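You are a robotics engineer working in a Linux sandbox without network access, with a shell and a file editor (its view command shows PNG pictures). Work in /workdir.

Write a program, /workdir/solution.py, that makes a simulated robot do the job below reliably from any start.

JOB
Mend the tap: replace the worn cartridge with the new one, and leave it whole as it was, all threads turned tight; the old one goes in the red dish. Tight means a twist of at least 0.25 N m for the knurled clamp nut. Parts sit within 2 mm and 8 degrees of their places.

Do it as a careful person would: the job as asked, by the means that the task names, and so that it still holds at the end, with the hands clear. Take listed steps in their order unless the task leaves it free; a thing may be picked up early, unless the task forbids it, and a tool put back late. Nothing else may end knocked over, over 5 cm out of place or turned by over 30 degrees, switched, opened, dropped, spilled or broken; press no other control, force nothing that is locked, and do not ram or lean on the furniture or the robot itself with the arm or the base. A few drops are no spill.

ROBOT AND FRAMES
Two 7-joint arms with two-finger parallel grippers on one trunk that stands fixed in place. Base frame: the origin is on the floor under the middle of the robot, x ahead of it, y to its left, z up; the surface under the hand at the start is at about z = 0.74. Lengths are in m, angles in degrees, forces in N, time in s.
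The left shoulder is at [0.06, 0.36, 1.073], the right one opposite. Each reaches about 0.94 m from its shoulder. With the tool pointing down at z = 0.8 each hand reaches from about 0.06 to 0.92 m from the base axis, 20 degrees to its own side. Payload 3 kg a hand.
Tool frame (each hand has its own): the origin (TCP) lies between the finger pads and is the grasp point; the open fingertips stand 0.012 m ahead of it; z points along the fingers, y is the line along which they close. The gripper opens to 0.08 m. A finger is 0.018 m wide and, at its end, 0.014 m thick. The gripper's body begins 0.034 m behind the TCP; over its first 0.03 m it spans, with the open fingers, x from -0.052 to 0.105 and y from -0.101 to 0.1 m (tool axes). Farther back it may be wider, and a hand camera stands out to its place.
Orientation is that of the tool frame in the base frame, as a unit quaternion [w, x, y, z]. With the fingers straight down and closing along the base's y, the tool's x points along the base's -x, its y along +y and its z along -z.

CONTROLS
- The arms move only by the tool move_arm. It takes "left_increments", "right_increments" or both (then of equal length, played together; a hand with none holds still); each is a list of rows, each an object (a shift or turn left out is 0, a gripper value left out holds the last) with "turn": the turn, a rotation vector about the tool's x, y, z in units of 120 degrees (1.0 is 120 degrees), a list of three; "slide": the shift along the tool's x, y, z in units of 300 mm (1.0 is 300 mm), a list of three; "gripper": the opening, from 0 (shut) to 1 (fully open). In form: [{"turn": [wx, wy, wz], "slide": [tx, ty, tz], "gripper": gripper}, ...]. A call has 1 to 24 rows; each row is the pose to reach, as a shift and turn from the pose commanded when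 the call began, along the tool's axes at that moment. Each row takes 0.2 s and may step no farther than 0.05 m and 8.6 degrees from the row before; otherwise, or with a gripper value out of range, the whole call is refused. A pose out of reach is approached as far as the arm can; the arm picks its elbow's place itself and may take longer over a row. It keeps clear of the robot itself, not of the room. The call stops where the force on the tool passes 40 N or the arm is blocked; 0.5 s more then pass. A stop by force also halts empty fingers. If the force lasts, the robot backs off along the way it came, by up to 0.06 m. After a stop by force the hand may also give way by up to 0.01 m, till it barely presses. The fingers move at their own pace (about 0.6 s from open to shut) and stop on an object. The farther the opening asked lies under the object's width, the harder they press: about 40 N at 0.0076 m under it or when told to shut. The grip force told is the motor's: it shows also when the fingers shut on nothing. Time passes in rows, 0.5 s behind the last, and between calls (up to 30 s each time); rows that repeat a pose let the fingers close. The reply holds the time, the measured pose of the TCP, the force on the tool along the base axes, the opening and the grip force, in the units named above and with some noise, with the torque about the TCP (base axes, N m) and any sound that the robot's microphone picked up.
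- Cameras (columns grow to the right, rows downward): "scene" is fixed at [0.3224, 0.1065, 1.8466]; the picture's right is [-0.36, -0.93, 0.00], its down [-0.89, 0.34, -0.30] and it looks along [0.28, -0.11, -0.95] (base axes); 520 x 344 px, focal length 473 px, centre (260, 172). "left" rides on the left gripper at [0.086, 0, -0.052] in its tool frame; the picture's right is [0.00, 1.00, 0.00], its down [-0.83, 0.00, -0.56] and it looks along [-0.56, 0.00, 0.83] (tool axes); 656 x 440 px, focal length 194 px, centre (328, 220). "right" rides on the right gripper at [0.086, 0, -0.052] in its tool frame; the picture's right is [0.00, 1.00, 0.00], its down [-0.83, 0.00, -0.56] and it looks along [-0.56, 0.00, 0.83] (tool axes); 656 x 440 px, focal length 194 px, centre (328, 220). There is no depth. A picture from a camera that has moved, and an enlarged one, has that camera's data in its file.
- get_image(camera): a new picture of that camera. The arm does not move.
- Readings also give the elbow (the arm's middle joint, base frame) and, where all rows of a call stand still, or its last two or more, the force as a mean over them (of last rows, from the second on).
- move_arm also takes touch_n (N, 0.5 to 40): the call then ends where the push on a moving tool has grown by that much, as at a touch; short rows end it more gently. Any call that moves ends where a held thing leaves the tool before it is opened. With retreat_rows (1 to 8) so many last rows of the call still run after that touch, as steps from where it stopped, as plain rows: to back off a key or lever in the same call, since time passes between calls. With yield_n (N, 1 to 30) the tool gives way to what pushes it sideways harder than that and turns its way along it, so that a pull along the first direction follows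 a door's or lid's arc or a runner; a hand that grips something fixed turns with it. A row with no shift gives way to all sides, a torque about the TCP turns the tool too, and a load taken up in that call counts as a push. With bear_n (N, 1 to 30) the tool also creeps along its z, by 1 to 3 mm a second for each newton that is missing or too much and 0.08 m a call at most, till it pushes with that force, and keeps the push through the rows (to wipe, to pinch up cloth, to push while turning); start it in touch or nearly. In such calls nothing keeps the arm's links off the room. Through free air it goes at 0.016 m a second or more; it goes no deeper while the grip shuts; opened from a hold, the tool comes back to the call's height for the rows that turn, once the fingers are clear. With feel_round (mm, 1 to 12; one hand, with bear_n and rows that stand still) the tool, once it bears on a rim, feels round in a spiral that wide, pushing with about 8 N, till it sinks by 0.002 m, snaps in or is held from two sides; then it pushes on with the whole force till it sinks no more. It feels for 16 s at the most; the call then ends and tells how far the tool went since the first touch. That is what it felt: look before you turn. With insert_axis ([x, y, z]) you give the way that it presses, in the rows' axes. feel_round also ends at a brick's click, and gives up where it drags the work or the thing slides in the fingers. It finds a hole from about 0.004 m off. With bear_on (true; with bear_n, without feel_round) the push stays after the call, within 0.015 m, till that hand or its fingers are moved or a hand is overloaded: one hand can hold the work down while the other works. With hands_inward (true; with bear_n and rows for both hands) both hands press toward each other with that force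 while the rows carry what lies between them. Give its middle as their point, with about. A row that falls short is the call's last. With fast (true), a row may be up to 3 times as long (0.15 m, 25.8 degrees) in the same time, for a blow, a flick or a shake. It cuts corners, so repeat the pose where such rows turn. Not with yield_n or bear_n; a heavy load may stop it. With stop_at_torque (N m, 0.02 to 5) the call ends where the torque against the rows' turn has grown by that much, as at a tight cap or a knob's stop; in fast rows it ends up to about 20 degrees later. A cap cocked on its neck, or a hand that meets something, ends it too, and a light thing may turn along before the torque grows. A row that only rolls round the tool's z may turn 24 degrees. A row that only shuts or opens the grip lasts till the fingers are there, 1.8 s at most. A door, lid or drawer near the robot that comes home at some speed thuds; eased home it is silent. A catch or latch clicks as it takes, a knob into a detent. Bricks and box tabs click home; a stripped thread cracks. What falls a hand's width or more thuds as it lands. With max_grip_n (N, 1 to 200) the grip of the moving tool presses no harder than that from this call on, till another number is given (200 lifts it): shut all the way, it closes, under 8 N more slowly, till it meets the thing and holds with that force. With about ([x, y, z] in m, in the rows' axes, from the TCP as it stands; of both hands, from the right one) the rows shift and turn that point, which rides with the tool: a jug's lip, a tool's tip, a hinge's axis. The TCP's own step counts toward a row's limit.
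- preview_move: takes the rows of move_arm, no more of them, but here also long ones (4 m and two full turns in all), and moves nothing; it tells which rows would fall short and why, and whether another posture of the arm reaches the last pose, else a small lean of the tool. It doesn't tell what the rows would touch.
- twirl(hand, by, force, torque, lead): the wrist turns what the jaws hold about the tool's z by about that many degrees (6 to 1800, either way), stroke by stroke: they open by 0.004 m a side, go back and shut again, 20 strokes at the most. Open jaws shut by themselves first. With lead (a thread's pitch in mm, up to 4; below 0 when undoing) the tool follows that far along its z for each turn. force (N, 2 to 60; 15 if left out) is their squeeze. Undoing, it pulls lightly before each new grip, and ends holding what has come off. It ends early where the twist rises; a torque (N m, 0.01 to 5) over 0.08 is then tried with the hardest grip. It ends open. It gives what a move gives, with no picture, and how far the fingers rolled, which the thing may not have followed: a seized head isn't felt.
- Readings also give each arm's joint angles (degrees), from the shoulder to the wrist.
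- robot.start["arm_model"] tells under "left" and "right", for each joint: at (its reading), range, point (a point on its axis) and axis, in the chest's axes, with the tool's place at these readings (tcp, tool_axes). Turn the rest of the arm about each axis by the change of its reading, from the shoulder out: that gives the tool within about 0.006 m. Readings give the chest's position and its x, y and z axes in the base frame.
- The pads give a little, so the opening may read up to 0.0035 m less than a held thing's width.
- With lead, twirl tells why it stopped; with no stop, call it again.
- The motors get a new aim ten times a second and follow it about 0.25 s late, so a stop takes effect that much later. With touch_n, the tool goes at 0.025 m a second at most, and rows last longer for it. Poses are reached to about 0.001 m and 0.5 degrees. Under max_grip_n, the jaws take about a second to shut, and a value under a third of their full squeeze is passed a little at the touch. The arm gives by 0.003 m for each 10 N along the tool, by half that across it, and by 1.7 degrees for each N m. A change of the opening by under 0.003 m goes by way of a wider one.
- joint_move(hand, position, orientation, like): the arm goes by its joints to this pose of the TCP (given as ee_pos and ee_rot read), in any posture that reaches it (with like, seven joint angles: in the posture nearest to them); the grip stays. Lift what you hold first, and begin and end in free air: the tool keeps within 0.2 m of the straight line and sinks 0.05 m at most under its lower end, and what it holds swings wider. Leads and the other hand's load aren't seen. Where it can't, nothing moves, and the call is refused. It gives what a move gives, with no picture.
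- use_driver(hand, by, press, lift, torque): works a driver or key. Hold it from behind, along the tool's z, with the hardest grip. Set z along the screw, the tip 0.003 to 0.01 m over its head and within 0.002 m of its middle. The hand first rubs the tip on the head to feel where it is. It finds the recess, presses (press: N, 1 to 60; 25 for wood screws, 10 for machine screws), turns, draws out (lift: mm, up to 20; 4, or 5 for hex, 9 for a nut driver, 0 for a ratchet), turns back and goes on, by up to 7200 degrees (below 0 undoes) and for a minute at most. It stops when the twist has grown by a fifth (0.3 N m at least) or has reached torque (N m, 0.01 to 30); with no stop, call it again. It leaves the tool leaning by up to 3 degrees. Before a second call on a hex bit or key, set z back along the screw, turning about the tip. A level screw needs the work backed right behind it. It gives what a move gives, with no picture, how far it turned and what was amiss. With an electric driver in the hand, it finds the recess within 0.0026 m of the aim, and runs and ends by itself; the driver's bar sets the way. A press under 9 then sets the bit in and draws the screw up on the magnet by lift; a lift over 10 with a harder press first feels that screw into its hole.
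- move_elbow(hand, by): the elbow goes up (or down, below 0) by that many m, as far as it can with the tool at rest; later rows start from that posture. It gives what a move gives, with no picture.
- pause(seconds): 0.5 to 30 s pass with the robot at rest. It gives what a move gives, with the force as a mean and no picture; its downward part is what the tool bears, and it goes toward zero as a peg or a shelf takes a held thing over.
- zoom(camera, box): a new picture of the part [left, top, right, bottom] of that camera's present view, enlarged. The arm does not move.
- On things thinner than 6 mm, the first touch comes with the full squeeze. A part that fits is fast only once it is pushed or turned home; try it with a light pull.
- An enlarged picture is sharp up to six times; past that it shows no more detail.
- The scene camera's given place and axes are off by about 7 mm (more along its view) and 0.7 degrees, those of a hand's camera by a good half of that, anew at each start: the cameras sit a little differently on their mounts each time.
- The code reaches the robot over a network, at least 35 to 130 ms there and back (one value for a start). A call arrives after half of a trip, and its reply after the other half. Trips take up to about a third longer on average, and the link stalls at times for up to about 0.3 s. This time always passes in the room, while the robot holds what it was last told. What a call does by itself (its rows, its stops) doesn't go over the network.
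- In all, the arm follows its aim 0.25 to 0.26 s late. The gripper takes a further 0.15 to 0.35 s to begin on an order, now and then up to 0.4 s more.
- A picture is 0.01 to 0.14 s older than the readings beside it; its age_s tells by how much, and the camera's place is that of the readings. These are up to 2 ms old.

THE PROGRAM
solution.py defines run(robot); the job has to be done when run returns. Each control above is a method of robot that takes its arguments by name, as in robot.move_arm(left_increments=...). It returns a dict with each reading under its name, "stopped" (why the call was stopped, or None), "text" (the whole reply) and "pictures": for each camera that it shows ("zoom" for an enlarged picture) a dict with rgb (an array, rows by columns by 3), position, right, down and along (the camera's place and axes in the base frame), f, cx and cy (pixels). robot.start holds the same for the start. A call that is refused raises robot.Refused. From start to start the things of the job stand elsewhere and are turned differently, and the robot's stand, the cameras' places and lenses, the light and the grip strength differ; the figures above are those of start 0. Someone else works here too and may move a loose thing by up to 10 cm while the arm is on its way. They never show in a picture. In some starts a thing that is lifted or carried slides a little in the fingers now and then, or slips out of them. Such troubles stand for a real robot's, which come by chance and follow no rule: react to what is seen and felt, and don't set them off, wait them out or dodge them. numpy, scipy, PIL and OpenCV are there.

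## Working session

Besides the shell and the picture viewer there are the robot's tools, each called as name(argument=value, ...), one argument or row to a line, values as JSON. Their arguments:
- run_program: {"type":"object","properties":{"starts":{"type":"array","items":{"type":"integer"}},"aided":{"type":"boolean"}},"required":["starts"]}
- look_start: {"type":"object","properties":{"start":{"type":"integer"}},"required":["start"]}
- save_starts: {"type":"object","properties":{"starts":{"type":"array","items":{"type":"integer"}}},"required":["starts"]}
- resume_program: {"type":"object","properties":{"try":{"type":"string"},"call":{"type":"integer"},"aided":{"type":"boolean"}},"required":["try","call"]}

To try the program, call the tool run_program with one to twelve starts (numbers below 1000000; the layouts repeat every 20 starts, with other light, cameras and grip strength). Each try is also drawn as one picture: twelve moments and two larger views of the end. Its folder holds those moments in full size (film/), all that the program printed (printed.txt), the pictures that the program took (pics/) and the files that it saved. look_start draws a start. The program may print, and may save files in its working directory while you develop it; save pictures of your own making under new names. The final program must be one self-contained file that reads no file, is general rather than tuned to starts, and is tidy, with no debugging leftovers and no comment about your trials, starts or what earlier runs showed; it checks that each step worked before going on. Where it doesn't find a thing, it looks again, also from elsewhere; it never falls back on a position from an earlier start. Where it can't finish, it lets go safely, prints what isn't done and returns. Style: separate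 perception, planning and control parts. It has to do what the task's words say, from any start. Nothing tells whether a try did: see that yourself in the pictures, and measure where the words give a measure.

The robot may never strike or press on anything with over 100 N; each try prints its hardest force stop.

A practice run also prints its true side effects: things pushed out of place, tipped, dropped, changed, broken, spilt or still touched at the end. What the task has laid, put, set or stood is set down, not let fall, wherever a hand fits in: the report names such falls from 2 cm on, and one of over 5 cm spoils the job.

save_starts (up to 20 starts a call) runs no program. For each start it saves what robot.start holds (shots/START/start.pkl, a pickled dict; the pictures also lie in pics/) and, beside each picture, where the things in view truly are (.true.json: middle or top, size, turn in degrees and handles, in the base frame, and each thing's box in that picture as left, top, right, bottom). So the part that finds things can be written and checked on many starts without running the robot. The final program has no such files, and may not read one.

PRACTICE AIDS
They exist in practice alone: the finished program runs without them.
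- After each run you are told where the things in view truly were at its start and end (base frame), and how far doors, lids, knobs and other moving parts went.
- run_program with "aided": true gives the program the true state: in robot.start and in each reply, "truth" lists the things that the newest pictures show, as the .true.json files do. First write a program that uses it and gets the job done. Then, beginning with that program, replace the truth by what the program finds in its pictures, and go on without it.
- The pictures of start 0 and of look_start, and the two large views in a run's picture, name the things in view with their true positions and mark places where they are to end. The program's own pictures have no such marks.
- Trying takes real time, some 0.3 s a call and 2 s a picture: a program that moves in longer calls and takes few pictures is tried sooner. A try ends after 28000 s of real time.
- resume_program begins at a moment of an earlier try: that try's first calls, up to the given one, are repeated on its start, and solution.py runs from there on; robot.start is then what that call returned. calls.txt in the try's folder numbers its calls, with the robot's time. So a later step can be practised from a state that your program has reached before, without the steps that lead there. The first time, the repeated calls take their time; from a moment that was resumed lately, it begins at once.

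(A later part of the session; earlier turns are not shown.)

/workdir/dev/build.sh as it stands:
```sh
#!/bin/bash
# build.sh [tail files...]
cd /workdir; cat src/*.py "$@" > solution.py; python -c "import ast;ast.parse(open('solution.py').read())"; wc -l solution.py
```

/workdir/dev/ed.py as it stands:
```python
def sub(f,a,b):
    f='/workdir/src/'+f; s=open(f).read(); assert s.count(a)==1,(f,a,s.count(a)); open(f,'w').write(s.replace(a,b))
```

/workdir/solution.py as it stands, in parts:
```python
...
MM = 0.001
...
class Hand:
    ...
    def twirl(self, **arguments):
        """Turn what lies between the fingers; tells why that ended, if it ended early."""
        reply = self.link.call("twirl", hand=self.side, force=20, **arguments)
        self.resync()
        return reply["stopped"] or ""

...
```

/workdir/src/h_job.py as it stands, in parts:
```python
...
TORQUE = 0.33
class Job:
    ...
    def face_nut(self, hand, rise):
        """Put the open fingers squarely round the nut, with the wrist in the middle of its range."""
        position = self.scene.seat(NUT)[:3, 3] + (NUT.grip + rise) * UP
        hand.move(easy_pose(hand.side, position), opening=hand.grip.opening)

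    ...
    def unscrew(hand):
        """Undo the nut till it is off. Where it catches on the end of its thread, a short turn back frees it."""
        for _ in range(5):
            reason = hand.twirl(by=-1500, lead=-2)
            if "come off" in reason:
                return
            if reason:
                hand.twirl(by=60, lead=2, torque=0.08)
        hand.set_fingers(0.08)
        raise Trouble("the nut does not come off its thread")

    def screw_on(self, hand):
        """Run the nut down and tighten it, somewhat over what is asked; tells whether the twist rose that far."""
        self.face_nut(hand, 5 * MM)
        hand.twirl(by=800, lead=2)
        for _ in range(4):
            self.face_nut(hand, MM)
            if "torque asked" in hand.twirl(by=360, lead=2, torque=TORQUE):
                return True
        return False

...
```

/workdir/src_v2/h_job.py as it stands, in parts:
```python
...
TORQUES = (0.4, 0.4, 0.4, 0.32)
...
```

```bash
cd /workdir; cat src/e_planning.py
```

```text
# ======================================================================================
# Planning: which hand takes a part how, and where it sets it down
# ======================================================================================

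SIDES = {"left": 1, "right": -1}
OTHER = {"left": "right", "right": "left"}
ARM_LENGTH = 0.705
WRIST_RANGE = 145
TRAVEL_HEIGHT = 0.225
ROOM = 0.02


def shoulder(side):
    return np.array([0.06, 0.36 * SIDES[side], 1.073])


def easy_yaw(side, position):
    """The hand's yaw at this position with its wrist in the middle of its range."""
    x, y, _ = position - shoulder(side)
    return np.degrees(np.arctan2(y, x)) - 45 * SIDES[side]


def easy_pose(side, position):
    return tool_pose(position, easy_yaw(side, position))


def stretch(side, tool):
    """How much of its length the arm needs to bring its wrist joint to where this pose wants it."""
    x, y, z = apply(inverse(backed(tool, 0.21)), shoulder(side))
    return np.hypot(np.hypot(x, y) - 0.088, z) / ARM_LENGTH


def within_reach(side, tool):
    """The pose, drawn towards the shoulder as far as is needed."""
    inward = (shoulder(side) - tool[:3, 3]) * [1, 1, 0]
    poses = (shifted(tool, share * inward) for share in np.arange(0, 1, 0.005))
    return next((pose for pose in poses if stretch(side, pose) <= 1), tool)


def strain(side, tool):
    """How awkward the pose is for the arm; infinite where it cannot get there."""
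    length = stretch(side, tool)
    wrist = abs(wrap(tool_angles(tool)[0] - easy_yaw(side, tool[:3, 3]))) / WRIST_RANGE
    return np.inf if max(length, wrist) > 1 else length ** 4 + 0.5 * wrist ** 2


def natural_joints(arm, side, tool):
    """The joint angles that reach the pose with the elbow straight up, clear of the walls; None if there are none."""
    home = frame(arm["tcp"])
    home[:3, :3] = np.transpose(arm["tool_axes"])
    goal = shifted(tool, arm["point"][0] - shoulder(side))

    def miss(free):
        pose = home
        for point, axis, turn in reversed([*zip(arm["point"], arm["axis"], np.insert(free, 2, 0) - arm["at"])]):
            pose = swung(pose, point, turn * np.array(axis))
        return difference(pose, goal) / [MM, MM, MM, 0.3, 0.3, 0.3]

    yaw = easy_yaw(side, tool[:3, 3])
    wrist = np.clip(SIDES[side] * wrap(tool_angles(tool)[0] - yaw), -WRIST_RANGE, WRIST_RANGE) - 45
    guess = [-SIDES[side] * yaw - 45, 15, 110, 0, 60, wrist]
    found = least_squares(miss, guess, bounds=np.delete(arm["range"], 2, axis=0).T + [[4], [-4]], max_nfev=25)
    return np.insert(found.x, 2, 0) if found.cost < 1 else None


def gap_between(model, other, poses):
    """The least gap between a model and another one at any of these poses in the first one's frame."""
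    return min(model.distance(np.vstack([apply(pose, other.skin) for pose in poses])).min(),
               other.distance(np.vstack([apply(inverse(pose), model.skin) for pose in poses])).min())


@dataclass(frozen=True, eq=False)
class Grip:
    """A way to take a part, and the pose in which the part can be set down from it."""

    pose: np.ndarray  # the hand in the part's frame
    width: float  # of the part between the fingers
    opening: float  # of the fingers as they come
    rest: np.ndarray

    def passes(self, part):
        """Whether the fingers are clear of the rest of the part as they close."""
        return gap_between(part.model, gripper(self.width + 4 * MM), [self.pose]) > 0


def is_plain(hold):
    """Whether the hand holds the part from straight above its top, as fitting it needs."""
    return tilt_of(hold) > 172


def top_grips(part, leans=(0,)):
    """Grips from above the part's top, each with its cost."""
    for spin, lean in itertools.product(range(0, 360, 15), leans):
        pose = backed(frame(part.grip * UP, spin, pitch=180 + lean), 4 * MM if lean else 0)
        grip = Grip(pose, part.width, min(part.width + 0.03, 0.08), frame())
        if grip.passes(part):
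            yield abs(wrap(spin, 180)) / 90 * {0: 0, 180: 0.3, 360: 1}[part.period] + (3 if lean else 0), grip


def fallen_grips(part, pose):
    """Grips on a part that lies on its side or its head, each with its cost; best if the other hand can take over."""
    floor, rest = apply(pose, part.model.corners)[:, 2].min(), levelled(part, pose)
    for (point, width, across), spin, lean in itertools.product(part.spots, range(0, 360, 15), (0, -25, 25)):
        closing = pose[:3, :3] @ (heading(spin) if across is None else np.multiply(across, 1 - spin / 90))
        if abs(closing[2]) < 0.26 and (across is None or spin % 180 == 0):
            tool = tool_pose(apply(pose, point), np.degrees(np.arctan2(closing[1], closing[0])) - 90)
            tool = at_height(tool @ frame(pitch=lean), max(tool[2, 3], floor + (0.0165 if lean else 0.0145)))
            grip = Grip(inverse(pose) @ tool, width, min(width + 0.018, 0.08), rest)
            if grip.passes(part):
                passing = min((cost for cost, _ in second_grips(part, grip)), default=6)
                yield 5 * abs(closing[2]) + abs(lean) / 25 + passing, grip


def second_grips(part, held):
    """Grips for the other hand on a part that is held already, with costs for coming close to the first hand."""
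    for cost, grip in top_grips(part):
        ways = [inverse(backed(grip.pose, back)) @ backed(held.pose, away)
                for back, away in ((0, 0), (0.025, 0), (0, 0.025))]
        gap = gap_between(gripper(grip.opening), gripper(held.opening), ways)
        if gap > 3 * MM:
            yield cost + 3 * max(0, 1 - gap / 0.015), grip


def clearances(model, poses, points):
    """The gap between the points and each of the model's solids at the worst of these poses, up to ROOM."""
    near = points[flat_distance(points, poses[0][:3, 3]) < 0.2]
    local = np.vstack([apply(inverse(pose), near) for pose in poses])
    return np.array([solid.distance(local).min(initial=ROOM) for solid in model.solids])


def crowding(scene, model, poses, obstacles):
    """The cost of too little room for the model. Clutter is known only by its bounds, so it forbids nothing."""
    known, unknown = (clearances(model, poses, points) for points in (obstacles, scene.clutter))
    return 6 * np.sum((1 - np.minimum(known, unknown) / ROOM) ** 2) if known.min() > 1.5 * MM else np.inf


def wall_gap(scene, points):
    return np.minimum(points[..., 1] - scene.walls[0], scene.walls[1] - points[..., 1])


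def is_alike(tool, other):
    """Whether the fingers are at much the same places in both poses."""
    apart = inverse(other) @ tool
    return np.linalg.norm(apart[:3, 3]) < 0.012 and tilt_of(apart) < 12 and abs(wrap(yaw_of(apart), 180)) < 25


def hand_cost(scene, side, tool, opening, obstacles):
    """The cost of having the open hand come down to this pose."""
    hand = gripper(opening)
    cost, corners = strain(side, tool), apply(tool, hand.corners)
    gap = wall_gap(scene, corners).min()
    if np.isinf(cost) or corners[:, 2].min() < scene.height - MM or gap < 0:
        return np.inf
    cost += 6 * max(0, 1 - gap / 0.06) ** 2 + 4 * sum(is_alike(tool, snag) for snag in scene.snags)
    way = [tool, backed(tool, 0.02), *(shifted(backed(tool, 0.04), rise * UP) for rise in (0, 0.04))]
    return cost + crowding(scene, hand, way, obstacles)


def seatings(scene, part, side, hold):
    """The hand's poses that put the held part on its seat, each with its cost."""
    for turn in range(0, 360, part.period or 15):
        tool = scene.seat(part) @ frame(yaw=turn) @ inverse(hold)
        yield strain(side, tool), tool


def cheapest(options, what):
    cost, *choice = min(options, key=lambda option: option[0], default=(np.inf,))
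    if np.isinf(cost):
        raise Trouble(f"no hand can {what}")
    return choice


def plan_grip(scene, part, sides, onward):
    """The hand and its grip on the part; onward(side, hold) tells whether the hand could go on from there."""
    pose, obstacles = scene.pose(part), scene.obstacles(part)
    if tilt_of(pose) > 45:
        grips = fallen_grips(part, pose)
    elif scene.on_tap(part):
        grips, obstacles = top_grips(part), scene.obstacles(part, TAP, *scene.mounted)
    else:
        grips = top_grips(part, leans=(0, -20, 20))
    options = []
    for (cost, grip), side in itertools.product(grips, sides):
        cost += hand_cost(scene, side, pose @ grip.pose, grip.opening, obstacles)
        if np.isfinite(cost) and clearances(gripper(grip.width), [pose @ grip.pose], obstacles).min() > 1.5 * MM:
            options.append((cost + (0 if onward(side, inverse(grip.pose)) else 3), side, grip))
    return cheapest(options, f"get hold of the {part.name}")


def plan_seating(scene, part, side, hold):
    return cheapest(seatings(scene, part, side, hold), f"bring the {part.name} to the tap")[0]


def plan_setting(scene, part, side, hold, grip, places):
    """The pose in which to set the held part down at the best of the places, given with their costs."""
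    obstacles, options = scene.obstacles(part), []
    for (cost, place), yaw in itertools.product(places, range(0, 360, 20)):
        pose = frame(place, yaw) @ grip.rest
        cost += hand_cost(scene, side, pose @ inverse(hold), grip.opening, obstacles)
        if np.isfinite(cost):
            overhang = not scene.top[tuple(cell_of(apply(pose, part.model.corners)).T)].all()
            options.append((cost + crowding(scene, part.model, [pose], obstacles) + 3 * overhang, pose))
    return cheapest(options, f"set the {part.name} down")[0]


def parking_places(scene, part, sides, near):
    """The best few places on bare table that these hands reach: roomy, and away from tall things, edges and walls."""
    obstacles = np.vstack([scene.obstacles(part), scene.clutter])
    low, tall = scene.bare.copy(), np.ones_like(scene.bare)
    low[tuple(cell_of(obstacles).T)] = False
    tall[tuple(cell_of(obstacles[obstacles[:, 2] > scene.height + 0.04]).T)] = False
    room, headroom, inland = (ndimage.distance_transform_edt(np.pad(free, 1))[1:-1, 1:-1] * CELL
                              for free in (low, tall, scene.top))
    wants = [(12, 0.08 - room), (6, 0.16 - headroom), (6, 0.13 - inland), (2, 0.25 - inland),
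             (8, 0.22 - wall_gap(scene, CELLS)), *((10, flat_distance(CELLS, shoulder(side)) - 0.67) for side in sides)]
    costs = flat_distance(CELLS, near) + sum(weight * np.maximum(lack, 0) for weight, lack in wants)
    costs[room < 0.045] = np.inf
    for _ in range(4):
        best = np.unravel_index(costs.argmin(), costs.shape)
        yield costs[best] * 3, np.r_[CELLS[best], scene.height]
        costs[flat_distance(CELLS, CELLS[best]) < 0.04] = np.inf


def plan_handover(scene, arms, part, side, hold, held):
    """The holding hand's pose, leaning towards the other hand above the table, and the other hand's grip.

    None if the hands would be in each other's way."""
    middle = np.array([0.52, 0, scene.height + 0.33])
    options = []
    for cost, grip in second_grips(part, replace(held, pose=inverse(hold))):
        between = hold @ grip.pose
        lean = (-SIDES[side] * tilt_of(between) / 2, 0)
        for yaw in range(0, 360, 15):
            tool = tool_pose(middle, yaw, lean)
            mirrored = (tool @ between)[:3, 2] @ (tool[:3, 2] * [1, -1, 1])
            options.append((cost + strain(side, tool) + strain(OTHER[side], tool @ between) + 10 * (1 - mirrored),
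                            tool, grip))
    for cost, tool, grip in sorted(options, key=lambda option: option[0])[:12]:
        poses = ((side, tool), (OTHER[side], tool @ hold @ grip.pose))
        if cost < 10 and all(natural_joints(arms[arm], arm, pose) is not None for arm, pose in poses):
            return tool, grip
    return None


def plan_route(scene, side, start, goal):
    """The poses that lead up, over the things on the table and to above the goal."""
    way = np.linspace(start[:3, 3], goal[:3, 3], 12)
    passed = scene.clutter[flat_distance(scene.clutter[:, None], way).min(axis=1) < 0.07]
    height = max(scene.height + TRAVEL_HEIGHT, passed[:, 2].max(initial=0) + 0.07)
    rise = [at_height(start, height)] if start[2, 3] < height - 0.005 else []
    return [within_reach(side, pose) for pose in (*rise, at_height(goal, max(height, goal[2, 3])))]


def calibration_poses(side, tap):
    """Poses that show the tap from all round, some leaning and some off to a side."""
    for turn, lean, ahead, aside in ((-110, 0, 0.04, 0.05), (-50, -24, 0.02, 0), (15, 20, -0.06, 0),
                                     (70, 0, -0.04, -0.05), (125, -22, 0, 0.03)):
        yaw = easy_yaw(side, tap[:3, 3]) + turn
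        position = tap[:3, 3] + ahead * heading(yaw) + aside * heading(yaw + 90) + 0.265 * UP
        yield within_reach(side, tool_pose(position, yaw, lean * heading(yaw - 90)[:2]))


def vantages(scene, side, place):
    """Poses that show a place from three sides, past whatever the hand holds."""
    for turn, aside in ((0, 0.08), (110, -0.08), (-110, 0.08)):
        yaw = easy_yaw(side, place) + turn
        position = np.r_[place[:2], scene.height + 0.29] + aside * heading(yaw + 90)
        position[:2] = np.clip(position[:2], [0.42, scene.walls[0] + 0.16], [np.inf, scene.walls[1] - 0.16])
        yield within_reach(side, tool_pose(position, yaw))


def nearest_side(place):
    return min(SIDES, key=lambda side: flat_distance(place, shoulder(side)))


def lookout(side, turn=0):
    return tool_pose((0.52, 0.25 * SIDES[side], 1.15), turn)


def lookouts(scene, side, place):
    """Hands, poses and areas for a search: round the place if one is given, then everywhere."""
    for pose in vantages(scene, side, place) if place is not None else ():
        yield side, pose, flat_distance(CELLS, place) < 0.25
    for turn, looker in itertools.product((0, 50, -50), (side, OTHER[side])):
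        yield looker, lookout(looker, turn), scene.top


def rest_pose(side):
    return tool_pose((0.5, 0.35 * SIDES[side], 1.3), 0)
```

```bash
cd /workdir; cat src/f_control.py src/g_scout.py; cat dev/tail.py dev/sum.py dev/lg.sh
```

```text
# ======================================================================================
# Control: the arms, their fingers and their cameras
# ======================================================================================


class Link:
    """The robot's controls, its latest readings and what it has heard."""

    def __init__(self, robot):
        self.robot, self.readings, self.sounds = robot, dict(robot.start), ""
        self.arms = robot.start["arm_model"]

    def call(self, control, **arguments):
        try:
            reply = getattr(self.robot, control)(**arguments)
        except self.robot.Refused as refusal:
            raise Refusal(f"the robot refused {control} ({refusal})") from refusal
        self.readings.update(reply)
        self.sounds += reply.get("heard") or ""
        return reply

    @property
    def snapped(self):
        """Whether the lever has been heard to snap on, and not to pop off since."""
        return self.sounds.rfind("snap") > self.sounds.rfind("pop")


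class Hand:
    """One arm. Its rows count from the pose last commanded, which aim keeps track of.

    While it holds a part, grip is how that was taken and hold is the part's pose in the tool frame."""

    def __init__(self, link, scene, side):
        self.link, self.scene, self.side, self.mount = link, scene, side, MOUNT
        self.partner = self.part = self.grip = self.hold = None
        self.resync()

    def read(self, name):
        return self.link.readings[f"{self.side}_{name}"]

    @property
    def pose(self):
        pose = frame(self.read("ee_pos"))
        pose[:3, :3] = Rotation.from_quat(np.roll(self.read("ee_rot"), -1)).as_matrix()
        return pose

    @property
    def width(self):
        return self.read("gripper_width")

    def distance(self, pose):
        return np.linalg.norm(self.pose[:3, 3] - pose[:3, 3])

    def resync(self):
        self.aim, self.doubt = self.pose, 1.0

    def check_hold(self, reply):
        if self.part and ("left the tool" in (reply["stopped"] or "") or self.width < self.grip.width - 0.006):
            part, self.scene.lost[self.part] = self.part, self.pose[:3, 3]
            self.release()
            raise Trouble(f"the {part.name} slipped out of the fingers")

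    def play(self, poses, opening=None, **options):
        """Run through the poses in one call."""
        rows = []
        for pose in poses:
            step = difference(inverse(self.aim) @ pose, np.eye(4))
            rows.append({"slide": list(step[:3] / 0.3), "turn": list(step[3:] / 120)})
            if opening is not None:
                rows[-1]["gripper"] = opening / 0.08
        reply = self.link.call("move_arm", **{f"{self.side}_increments": rows}, **options)
        self.doubt += (4 * np.linalg.norm(poses[-1][:3, 3] - self.aim[:3, 3])) ** 2
        self.aim = poses[-1]
        if reply["stopped"] or "bear_n" in options or self.distance(self.aim) > 0.008:
            self.resync()
        self.check_hold(reply)
        return reply

    def move(self, goal, step=0.045, **options):
        """Go straight to the goal and ease in; tells whether a touch ended the move."""
        yaw, lean = tool_angles(goal)
        middle = easy_yaw(self.side, goal[:3, 3])
        end = np.r_[goal[:3, 3], middle + wrap(yaw - middle), lean]
        while True:
            yaw, lean = tool_angles(self.aim)
            by_joint = easy_yaw(self.side, self.aim[:3, 3]) + SIDES[self.side] * (45 + self.read("joint angles")[6])
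            start = np.r_[self.aim[:3, 3], by_joint + wrap(yaw - by_joint), lean]
            if flat_distance(end, start) < 0.1 and abs(wrap(end[3] - start[3])) < 30:
                end[3] = start[3] + wrap(end[3] - start[3])
            change = end - start
            length = max(np.linalg.norm(change[:3]), np.linalg.norm(change[3:]) * step / 7.5, 1e-6)
            count = int(np.ceil(length / step))
            shares = [row / count for row in range(1, min(count, 19) + 1)]
            if count <= 19:
                easing = [1 - rest / length for rest in (0.02, 0.008, 0.002) if rest < 0.7 * length / count]
                shares[-1:] = [*easing, 1, 1]
            poses = [tool_pose(row[:3], row[3], row[4:]) for row in start + np.outer(shares, change)]
            reply = self.play(poses, **options)
            if reply["stopped"] and "touch_n" in options:
                return True
            if reply["stopped"] or self.distance(poses[-1]) > 0.015:
                raise Trouble(f"the {self.side} arm did not get to its goal")
            if count <= 19:
                self.correct_aim(length)
                return False

    def correct_aim(self, length):
        """Readings are noisy and sums of rows drift: after a free move, weigh one against the other."""
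        if length > 0.0015 and np.linalg.norm(self.read("wrist_force")) < 2.5:
            gain = (self.doubt + 0.01) / (self.doubt + 1.01)
            self.aim, self.doubt = nudged(self.aim, gain * difference(self.pose, self.aim)), gain

    def swing(self, goal):
        """Go by the joints, in free air, to the goal in the arm's natural posture."""
        joints = natural_joints(self.link.arms[self.side], self.side, goal)
        if joints is None:
            raise Refusal(f"the {self.side} arm has no good posture for its goal")
        orientation = np.roll(Rotation.from_matrix(goal[:3, :3]).as_quat(), 1)
        reply = self.link.call("joint_move", hand=self.side, position=goal[:3, 3].tolist(),
                               orientation=orientation.tolist(), like=joints.tolist())
        self.resync()
        self.check_hold(reply)
        if self.distance(goal) > 0.01:
            raise Trouble(f"the {self.side} arm did not get to its goal")

    def straighten(self):
        """Take back the swing that the elbow gathers as the hand goes about, if this pose allows it."""
        if abs(self.read("joint angles")[2]) > 15:
            with contextlib.suppress(Refusal):
                self.swing(self.aim)

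    def go_over(self, goal):
        for pose in plan_route(self.scene, self.side, self.aim, goal):
            if np.linalg.norm(difference(pose, self.aim) / [MM, MM, MM, 1, 1, 1]) > 3:
                self.move(pose)
                self.straighten()

    def rise(self):
        self.go_over(self.aim)

    def rest(self):
        self.go_over(rest_pose(self.side))

    def travel(self, goal):
        """Go to above the goal, with the other hand out of the way."""
        self.partner.rest()
        self.go_over(goal)

    def approach(self, goal, **options):
        """Come to the goal from above, unless it is close by."""
        if self.distance(goal) > 0.025:
            self.travel(goal)
        self.move(goal, **options)

    def feel_to(self, goal):
        """Go slowly to a goal that lies close to other things."""
        if self.move(goal, step=0.005, touch_n=4) and self.distance(goal) > 0.004:
            raise Trouble(f"the {self.side} hand met something on its way")

    def lower_to(self, goal):
        """Go down to the goal and a little past it, ever more slowly; tells whether a touch ended that."""
        return (self.move(shifted(goal, 0.01 * UP), step=0.004, touch_n=4)
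                or self.move(shifted(goal, -0.008 * UP), step=0.002, touch_n=3))

    def set_fingers(self, opening):
        self.link.call("move_arm", **{f"{self.side}_increments": [{"gripper": max(opening, 0) / 0.08}]})

    def grasp(self, part, grip, hold):
        """Close no further than a firm grip needs, so that the fingers catch nothing else if the part slips."""
        self.set_fingers(grip.width - 0.009)
        if abs(self.width - grip.width) > 0.004:
            self.set_fingers(grip.opening)
            raise Trouble(f"the fingers did not close on the {part.name}")
        self.part, self.grip, self.hold = part, grip, shifted(hold, [0, -(hold @ grip.pose)[1, 3], 0])

    def lift(self, part, grip, hold, height, force):
        """Grasp the part and raise it; tells whether it came with less than this force, and lets go if not."""
        self.grasp(part, grip, hold)
        if self.move(shifted(self.aim, height * UP), step=0.004, touch_n=force):
            self.release()
        return self.part is part

    def release(self):
        self.part = None
        self.set_fingers(self.grip.opening)

    def press(self, **options):
        """Push what is held gently home."""
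        self.play([self.aim] * 3, bear_n=8, **options)

    def twirl(self, **arguments):
        """Turn what lies between the fingers; tells why that ended, if it ended early."""
        reply = self.link.call("twirl", hand=self.side, force=20, **arguments)
        self.resync()
        return reply["stopped"] or ""

    def look(self, point=None, size=None):
        """A picture of the hand's camera: whole, or enlarged to show so many m around the point."""
        if point is None:
            picture = self.link.call("get_image", camera=self.side)["pictures"][self.side]
        else:
            whole = self.link.robot.start["pictures"][self.side]
            limits = np.array(whole["rgb"].shape[1::-1], float)
            x, y, depth = apply(inverse(self.pose @ self.mount), point)
            scale = whole["f"] / max(depth, 0.02)
            half = limits / 2 * np.clip(scale * size / limits[1], 1 / 6, 1)
            middle = np.clip([whole["cx"] + scale * x, whole["cy"] + scale * y], half, limits - half)
            box = [*map(float, middle - half), *map(float, middle + half)]
            picture = self.link.call("zoom", camera=self.side, box=box)["pictures"]["zoom"]
        load = [(self.part.model, self.hold)] if self.part else []
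        return View(picture, self.pose, self.mount, [(gripper(self.width), np.eye(4)), *load])

    def closeup(self, thing, pose, margin=0.03):
        return self.look(apply(pose, thing.model.middle), 0.8 * np.linalg.norm(thing.model.size) + margin)


# ======================================================================================
# Looking: taking the cameras to where they show what the job needs to know
# ======================================================================================


class Scout:
    """Finds and checks things with the hands' cameras, and keeps the scene up to date."""

    def __init__(self, hands, scene):
        self.hands, self.scene = hands, scene

    def survey(self):
        scene = self.scene
        self.overviews()
        self.search(TAP, "right")
        for side in ("right", "left"):
            self.calibrate_camera(self.hands[side])
        views = self.overviews()
        self.search(DISH, "right")
        with contextlib.suppress(Trouble):
            self.search(TRAY, "left")
        self.search(NEW, "right")
        scene.carve_clutter(views)

    def overviews(self):
        views = []
        for hand in self.hands.values():
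            hand.travel(lookout(hand.side))
            views.append(hand.look())
        self.scene.outline_table(views)
        return views

    def calibrate_camera(self, hand):
        scene, guess = self.scene, self.scene.pose(TAP)
        views = self.views_from(hand, calibration_poses(hand.side, guess), TAP, guess, 0)
        mount, seen = calibrate(views, guess, [(part.model, part.seat) for part in scene.mounted])
        if seen.score < FAINT:
            raise Trouble("the views of the tap do not agree")
        hand.mount, scene.loose[TAP], scene.height = mount, seen.pose, seen.pose[2, 3]

    @staticmethod
    def views_from(hand, stations, thing, pose, margin):
        views = []
        for station in stations:
            hand.travel(station)
            views.append(hand.closeup(thing, pose, margin))
        return views

    def views_round(self, hand, thing, pose):
        return self.views_from(hand, vantages(self.scene, hand.side, pose[:3, 3]), thing, pose, 0.06)

    def inspect(self, hand, thing):
        """See that the thing is where it is thought to be, and note its exact pose. In doubt the hand goes round it."""
        scene, pose = self.scene, self.scene.pose(thing)
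        seen = scene.fit_again([hand.closeup(thing, pose)], thing, reach=0.012, turn=6)
        if seen.score < CLEAR:
            seen = scene.fit_again(self.views_round(hand, thing, pose), thing, reach=0.025, turn=20)
        if seen.score < FAINT:
            scene.lose(thing)
            raise Trouble(f"the {thing.name} is not where it was")
        scene.note(thing, seen.pose)

    @staticmethod
    def measure_hold(hand):
        """Note where the part sits in the fingers; tells whether that could be seen."""
        seen = fit_held(hand.closeup(hand.part, hand.pose @ hand.hold), hand.part, hand.hold)
        if seen.score > FAINT:
            hand.hold = seen.pose
        return seen.score > FAINT

    def is_down(self, hand, pose):
        """Whether the held part has come down to this pose. It may have slid in the fingers on its way."""
        def height():
            return (hand.pose @ hand.hold)[2, 3] - pose[2, 3]

        leeway = 0.006 if height() < 0.006 or self.measure_hold(hand) else 0.022
        return height() < leeway

    @staticmethod
    def locate_offered(taker):
        """The pose of the part that the other hand holds out to this one."""
        giver = taker.partner
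        part, guess, others = giver.part, giver.pose @ giver.hold, [(gripper(giver.width), giver.pose)]
        spins = range(-45, 45, 5) if part.model is CARTRIDGE else (0,)
        guesses = [guess @ frame(yaw=spin) for spin in spins]
        freedom = (2 * MM, 2 * MM, 2 * MM, 2, 2, 2)
        seen = locate([taker.closeup(part, guess)], part.model, guesses, (4 * MM,) * 3, freedom, others, keep=6)
        return seen.pose if seen.score > FAINT else guess

    def check_seat(self, hand, part):
        """Tell whether the part that the hand has just let go sits on its seat."""
        scene, seat = self.scene, self.scene.seat(part)
        seen = scene.fit_on_tap([hand.closeup(part, shifted(seat, 0.01 * UP), 0.05)], part, (-4, 0, 4))
        if seen.score > CLEAR:
            scene.note(part, seen.pose)
        if part not in scene.mounted:
            self.look_on_tap(hand, part, least=FAINT)
        return part in scene.mounted

    def look_on_tap(self, hand, part, least):
        """Look from all round whether the part is on the tap, with at least this score, and note how it sits there."""
        scene = self.scene
        scene.forget(part)
        views = self.views_round(hand, part, shifted(scene.seat(part), part.draw / 2 * UP))
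        self.inspect(hand, TAP)
        seen = scene.fit_caught(views, part)
        rise = apply(seen.pose, part.model.middle)[2] - apply(scene.seat(part), part.model.middle)[2]
        if seen.score > least and rise > -2.5 * MM:
            scene.note(part, seen.pose)

    def visit(self, thing):
        """Look at the thing from above, and search for it if it is not where it was."""
        self.find(thing)
        place = self.scene.pose(thing)[:3, 3]
        hand = self.hands[nearest_side(place)]
        hand.travel(easy_pose(hand.side, place))
        with contextlib.suppress(Trouble):
            self.inspect(hand, thing)
        self.find(thing)

    def review(self, place):
        """Look again at the things round a place, since any of them may have been moved."""
        for thing in [thing for thing, pose in self.scene.loose.items() if flat_distance(pose[:3, 3], place) < 0.25]:
            with contextlib.suppress(Trouble):
                self.visit(thing)

    def find(self, *things):
        """Search for those of the things whose pose is not known."""
        scene = self.scene
        for thing in things:
            if scene.pose(thing) is None:
                place = scene.lost[thing]
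                side = nearest_side(place)
                if isinstance(thing, Part) and flat_distance(place, scene.pose(TAP)[:3, 3]) < 0.1:
                    self.look_on_tap(self.hands[side], thing, least=FAIR)
                if scene.pose(thing) is None:
                    self.search(thing, side, place)

    def search(self, thing, side, place=None):
        """Look for the thing from one station after another. A part that was lost at a place may have fallen."""
        fallen = isinstance(thing, Part) and place is not None
        for looker, station, area in lookouts(self.scene, side, place):
            self.hands[looker].travel(station)
            for seen in self.candidates(self.hands[looker], thing, area, fallen):
                if fallen or seen.score < (FAIR if thing is TAP else CLEAR):
                    seen = self.look_closer(thing, seen.pose, fallen)
                if seen.score > FAIR:
                    self.scene.note(thing, seen.pose)
                    return
        raise Trouble(f"the {thing.name} is not found")

    def candidates(self, hand, thing, area, fallen):
        """The best fits in enlarged pictures of the places that the whole picture hints at."""
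        view, found = hand.look(), []
        reach = 0.035 + thing.model.size[:2].min() / 3
        tints = dict.fromkeys([thing.tint, None] if isinstance(thing, Part) else [thing.tint])
        for place in itertools.chain(*(itertools.islice(self.scene.hints(view, thing, t, area), 6) for t in tints)):
            closeup = hand.look(place + thing.model.middle[2] * UP, 2 * reach + thing.model.size.max())
            found.append(self.scene.fit_around([closeup], thing, place, reach, fallen))
            if found[-1].score > CLEAR:
                break
        return sorted((seen for seen in found if seen.score > HINT), key=lambda seen: -seen.score)[:2]

    def look_closer(self, thing, pose, fallen):
        scene, middle = self.scene, apply(pose, thing.model.middle)
        views = self.views_round(self.hands[nearest_side(middle)], thing, pose)
        seen = scene.fit_around(views, thing, np.r_[middle[:2], scene.floor(middle)], 0.025, fallen)
        return scene.fit_askew(views, thing, seen, leaning(thing, seen.pose)) if fallen else seen




# ---- dev logging
import pickle as _pk, time as _tm, traceback as _tb, sys as _sys
np.set_printoptions(precision=4,suppress=True,linewidth=170)
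_F=open('log.txt','w'); _print=print; _PATH=[]
def print(*a,**k):
    _print(*a,file=_F,flush=True)
    if not str(a[0]).startswith((' ','#')): _print(f'[{_N[0]}]',*a)
_LOG=[]; _N=[0]; _J=[None]; _TRUTH={}
_NAMES={LEVER:'tap lever',DOME:'chrome dome cover',NUT:'knurled clamp nut',WORN:'worn cartridge',NEW:'new cartridge',TAP:'mixer tap',DISH:'red dish',TRAY:'grey parts tray'}
_call=Link.call
def _c(self,control,**k):
    _N[0]+=1; r=_call(self,control,**k)
    for t in r.get('truth') or []: _TRUTH[t['name']]=t
    if 'left_elbow' in r: _PATH.append(dict(call=_N[0],control=control,**{k:r[k] for k in r if k.startswith(('left_','right_'))}))
    if control=='twirl' or 'blocked' in (r.get('stopped') or ''): print('      >>',r['text'][r['text'].find('chest axes'):][-400:].replace('\n',' | '))
    st=r.get('stopped'); side=k.get('hand') or k.get('camera') or ('left' if 'left_increments' in k else 'right'); fn=_sys._getframe(1).f_code.co_name
    if control=='joint_move' or r.get('heard') or (st and 'as much as' not in st) or control=='twirl' or 'bear_n' in k or 'stop_at_torque' in k or 'touch_n' in k or fn=='set_fingers':
        print(f"      #{_N[0]} t={r['t']:.0f} {side[0]} {control if control!='move_arm' else fn} {[x for x in k if 'incr' not in x]} p={r[side+'_ee_pos']} F={r[side+'_wrist_force']} Tz={r[side+'_ft_torque'][2]} w={r[side+'_gripper_width']} g={r[side+'_grasp_force']} {r.get('heard') or ''} {(st or '')[:110]} {r.get('fingers rolled','')} {r[side+'_joint angles'] if control in ('joint_move','twirl') else ''}")
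    return r
Link.call=_c
def _wrap(owner,name):
    f=getattr(owner,name) if owner else globals()[name]
    def g(*a,**k):
        t0=_tm.time(); r=f(*a,**k)
        th=next(x for x in a if isinstance(x,Thing)); v=a[0] if name=='fit_held' else a[1][0]; nv=1 if name=='fit_held' else len(a[1])
        pose=v.tool@r.pose if name=='fit_held' else r.pose; extra=''
        if name=='fit_held': d=difference(r.pose,a[2]); extra=f'change {(d[:3]*1000).round(1)} {d[3:].round(1)} hold {(r.pose[:3,3]*1000).round(1)}'
        if name=='fit_on_tap': extra=f'gap {(difference(r.pose,a[0].seat(th))[:3]*1000).round(1)}'
        t=_TRUTH.get(_NAMES[th])
        if t: extra+=f" err {((apply(pose,th.model.middle)-t['centre'])*1000).round(1)} tyaw {t['yaw']} ttilt {t['tilt']}"
        print(f"   #{_N[0]} {name}{nv} {th.name} s={r.score:.2f} p={pose[:3,3]} yaw={yaw_of(pose):.1f} tilt={tilt_of(pose):.1f} {extra} ({_tm.time()-t0:.1f}s)")
        [e.update(kind=name,thing=th.name,pose=pose,score=r.score) for e in _LOG[-nv:]]
        return r
    setattr(owner,name,g) if owner else globals().__setitem__(name,g)
for _n in [n for n in dir(Scene) if n.startswith('fit_') and n!='fit_caught']: _wrap(Scene,_n)
_wrap(None,'fit_held')
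_look=Hand.look
def _l(self,*a,**k):
    v=_look(self,*a,**k); S=_J[0].scene
    _LOG.append(dict(call=_N[0],side=self.side,jpg=cv2.imencode('.png',v.rgb.astype(np.uint8))[1],f=v.f,c=v.centre+.5,tool=v.tool,mount=v.mount,width=self.width,truth=dict(_TRUTH),
        loose={t.name:p for t,p in S.loose.items()},mounted=[t.name for t in S.mounted],held=(self.part.name,self.hold) if self.part else None,height=S.height))
    return v
Hand.look=_l
_cal=calibrate
def calibrate(*a):
    m,s=_cal(*a); print(f'   calibrate s={s.score:.2f} mount',(difference(m,MOUNT)*[1e3,1e3,1e3,1,1,1]).round(2),'tap',s.pose[:3,3],round(yaw_of(s.pose),2)); return m,s
def _trace(name):
    f=getattr(Job,name)
    def g(self,*a,**k):
        print(f"#{_N[0]} t={self.link.readings['t']:.0f} {name}",[x.name for x in a if isinstance(x,Thing)],[x.side for x in a if isinstance(x,Hand)]); return f(self,*a,**k)
    setattr(Job,name,g)
for _n in ('pick','park','discard','fit','seat','hand_over','withdraw'): _trace(_n)
_init=Job.__init__
def _i(self,robot): _J[0]=self; _init(self,robot)
Job.__init__=_i
_run=run
def run(robot):
    try: _run(robot)
    except Exception: _tb.print_exc(file=_sys.stdout)
    finally:
        S=_J[0].scene; _pk.dump(dict(path=_PATH,log=_LOG,top=S.top,bare=S.bare,clutter=S.clutter),open('log.pkl','wb'))
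import sys,re,glob
import numpy as np
for d in sorted(glob.glob('/workdir/runs/'+sys.argv[1]+'*'),key=lambda s:int(s.split('start')[-1])):
    try: L=open(d+'/log.txt').read().split('\n')
    except OSError: continue
    def ty(l): return float(re.search(r'tyaw (\S+)',l).group(1)) if 'tyaw' in l else np.nan
    a=b=None; tw=[]; tap=[]
    for l in L:
        if 'fit_held' in l and 'clamp nut' in l: a=ty(l); tw=[]
        if 'fit_on_tap' in l and 'clamp nut' in l: b=ty(l)
        if ' twirl ' in l and '>>' not in l: tw.append(re.search(r'(\S+) \[[^\[]*$',l).group(1)+('*' if 'asked' in l else ''))
        if 'fit_again' in l and ' tap s' in l: tap.append(ty(l))
    g=max(float(x) for x in re.findall(r' g=(\S+)',' '.join(L)))
    sc={}
    for l in L:
        m=re.search(r'(fit_again|fit_held|fit_on_tap)1 (\w+).* s=(\S+)',l)
        if m: sc.setdefault(m[1][4:],[]).append((float(m[3]),m[2]))
    print(d.split('/')[-1],'past',None if a is None or b is None else (a-b)%360,tw,'tap',tap[-1]-tap[0],'g',g,{k:min(v) for k,v in sc.items()},'3v',sum('fit_again3' in l or 'fit_on_tap3' in l for l in L),'feel',sum('feel_round' in l for l in L),[l[:60] for l in L if 'leant' in l or 'blocked' in l or 'thud' in l or 'crack' in l][:3])
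#!/bin/bash
# lg.sh run from to  (call numbers)
d=$(ls -d /workdir/runs/$1* | head -1); f=$d/log.txt; [ -f $f ] || f=$d/printed.txt
awk -v a=${2:-0} -v b=${3:-99999} '{ if (match($0,/#[0-9]+/)) n=substr($0,RSTART+1,RLENGTH-1)+0; if (n>=a && n<=b) print }' $f | sed 's/; the commanded pose.*//; s/stopped in row \([0-9]*\) ([a-z]* hand): the force on the tool changed by as much as was asked/TOUCH\1/; s/ ttilt 0//; s/ tilt=0.0//; s/ ([0-9.]*s)$//; s/  */ /g' | cut -c1-${4:-190}
```

```bash
cd /workdir; ls runs | tail -20; python dev/sum.py 043 | cut -c1-200; grep -h ">>" runs/043*start62/log.txt | cut -c1-420 | tail -4
```

```text
040_start59
040_start60
041_start47
042_start47
043_start61
043_start62
043_start63
043_start64
043_start65
043_start66
043_start67
043_start68
043_start69
043_start70
043_start71
043_start72
044_start62
045_start62
046_start62
047_start62
043_start61 past 13.0 ['800.0', '337.0*'] tap 0.0 g 37.2 {'again': (0.21, 'tap'), 'held': (0.3, 'dome'), 'on_tap': (0.28, 'dome')} 3v 2 feel 1 ['      #175 t=534 r play [] p=[0.6291, -0.3303, 0.963] F
043_start62 past 11.0 ['800.0', '291.0*'] tap 0.0 g 41.8 {'again': (0.33, 'worn'), 'held': (0.32, 'lever'), 'on_tap': (0.3, 'dome')} 3v 6 feel 2 []
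043_start63 past 10.0 ['800.0', '283.0*'] tap 0.0 g 33.4 {'again': (0.1, 'tap'), 'held': (0.32, 'dome'), 'on_tap': (0.31, 'dome')} 3v 1 feel 0 []
043_start64 past 16.0 ['624.0', '360.0', '225.0*'] tap 0.0 g 32.1 {'again': (0.01, 'lever'), 'held': (0.36, 'dome'), 'on_tap': (0.3, 'dome')} 3v 2 feel 1 []
043_start65 past 27.0 ['800.0', '293.0*'] tap 0.0 g 29.5 {'again': (0.0, 'tap'), 'held': (0.31, 'dome'), 'on_tap': (0.35, 'dome')} 3v 3 feel 2 []
043_start66 past 17.0 ['800.0', '286.0*'] tap -1.0 g 23.2 {'again': (0.24, 'tap'), 'held': (0.33, 'dome'), 'on_tap': (0.28, 'dome')} 3v 2 feel 1 []
043_start67 past 16.0 ['800.0', '293.0*'] tap 0.0 g 41.9 {'again': (0.32, 'new'), 'held': (0.26, 'lever'), 'on_tap': (0.31, 'dome')} 3v 0 feel 1 []
043_start68 past 15.0 ['800.0', '311.0*'] tap -1.0 g 23.2 {'again': (0.0, 'tap'), 'held': (0.28, 'dome'), 'on_tap': (0.26, 'dome')} 3v 2 feel 2 []
043_start69 past 15.0 ['800.0', '292.0*'] tap 0.0 g 24.3 {'again': (0.19, 'tap'), 'held': (0.28, 'dome'), 'on_tap': (0.27, 'dome')} 3v 2 feel 2 []
043_start70 past 11.0 ['800.0', '292.0*'] tap 0.0 g 27.8 {'again': (0.21, 'tap'), 'held': (0.32, 'dome'), 'on_tap': (0.29, 'dome')} 3v 2 feel 1 []
043_start71 past 27.0 ['800.0', '301.0*'] tap -1.0 g 34.7 {'again': (0.41, 'new'), 'held': (0.3, 'dome'), 'on_tap': (0.34, 'dome')} 3v 0 feel 2 []
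043_start72 past 14.0 ['800.0', '286.0*'] tap -1.0 g 26.5 {'again': (0.33, 'dome'), 'held': (0.31, 'lever'), 'on_tap': (0.32, 'dome')} 3v 0 feel 0 []
      >> chest axes: [[1.0, 0.0, 0.0], [0.0, 1.0, 0.0], [0.0, 0.0, 1.0]] | fingers rolled: -98.0 | strokes: 4 | stopped: it turns too hard, or the strokes slip, at about 1.17 N m
      >> chest axes: [[1.0, 0.0, 0.0], [0.0, 1.0, 0.0], [0.0, 0.0, 1.0]] | fingers rolled: -200.0 | strokes: 2 | stopped: it has come off its thread and is still held
      >> chest axes: [[1.0, 0.0, 0.0], [0.0, 1.0, 0.0], [0.0, 0.0, 1.0]] | fingers rolled: 800.0 | strokes: 6
      >> chest axes: [[1.0, 0.0, 0.0], [0.0, 1.0, 0.0], [0.0, 0.0, 1.0]] | fingers rolled: 291.0 | strokes: 4 | stopped: the twist at the wrist rose to the torque asked for
```

```bash
cd /workdir; cp -r src src_v4; cat dev/ed.py; python - <<'E'
import sys; sys.path.insert(0,'dev')
from ed import sub
sub('h_job','''TORQUE = 0.33
''','''TORQUES = (0.36, 0.36, 0.33, 0.3)
''') if False else None
E
```

```text
def sub(f,a,b):
    f='/workdir/src/'+f; s=open(f).read(); assert s.count(a)==1,(f,a,s.count(a)); open(f,'w').write(s.replace(a,b))
```

```bash
cd /workdir; python - <<'E'
import sys; sys.path.insert(0,'dev')
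from ed import sub
sub('h_job.py','''TORQUE = 0.33
''','''TORQUES = (0.36, 0.36, 0.33, 0.3)
''')
sub('h_job.py','''        """Run the nut down and tighten it, somewhat over what is asked; tells whether the twist rose that far."""
        self.face_nut(hand, 5 * MM)
        hand.twirl(by=800, lead=2)
        for _ in range(4):
            self.face_nut(hand, MM)
            if "torque asked" in hand.twirl(by=360, lead=2, torque=TORQUE):''','''        """Run the nut down and tighten it as far over 0.25 N m as the pads hold; tells whether that worked."""
        self.face_nut(hand, 5 * MM)
        hand.twirl(by=800, lead=2)
        for torque in TORQUES:
            self.face_nut(hand, MM)
            if "torque asked" in hand.twirl(by=360, lead=2, torque=torque):''')
sub('h_job.py','''        for _ in range(5):
            reason = hand.twirl(by=-1500''','''        for _ in range(7):
            reason = hand.twirl(by=-1500''')
E
dev/build.sh; awk 'length>120' solution.py | wc -l; python -m pyflakes solution.py 2>&1 | head; tail -c 300 solution.py
```

```text
1772 solution.py
0
python3.13: No module named pyflakes
= Job(robot)
    steps = list(job.steps())
    for index, (name, step) in enumerate(steps):
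        if not attempt(name, step, ATTEMPTS):
            job.give_up()
            print("Not done: " + "; ".join(name for name, _ in steps[index:]) + ".")
            return
    print("The tap is mended.")
```

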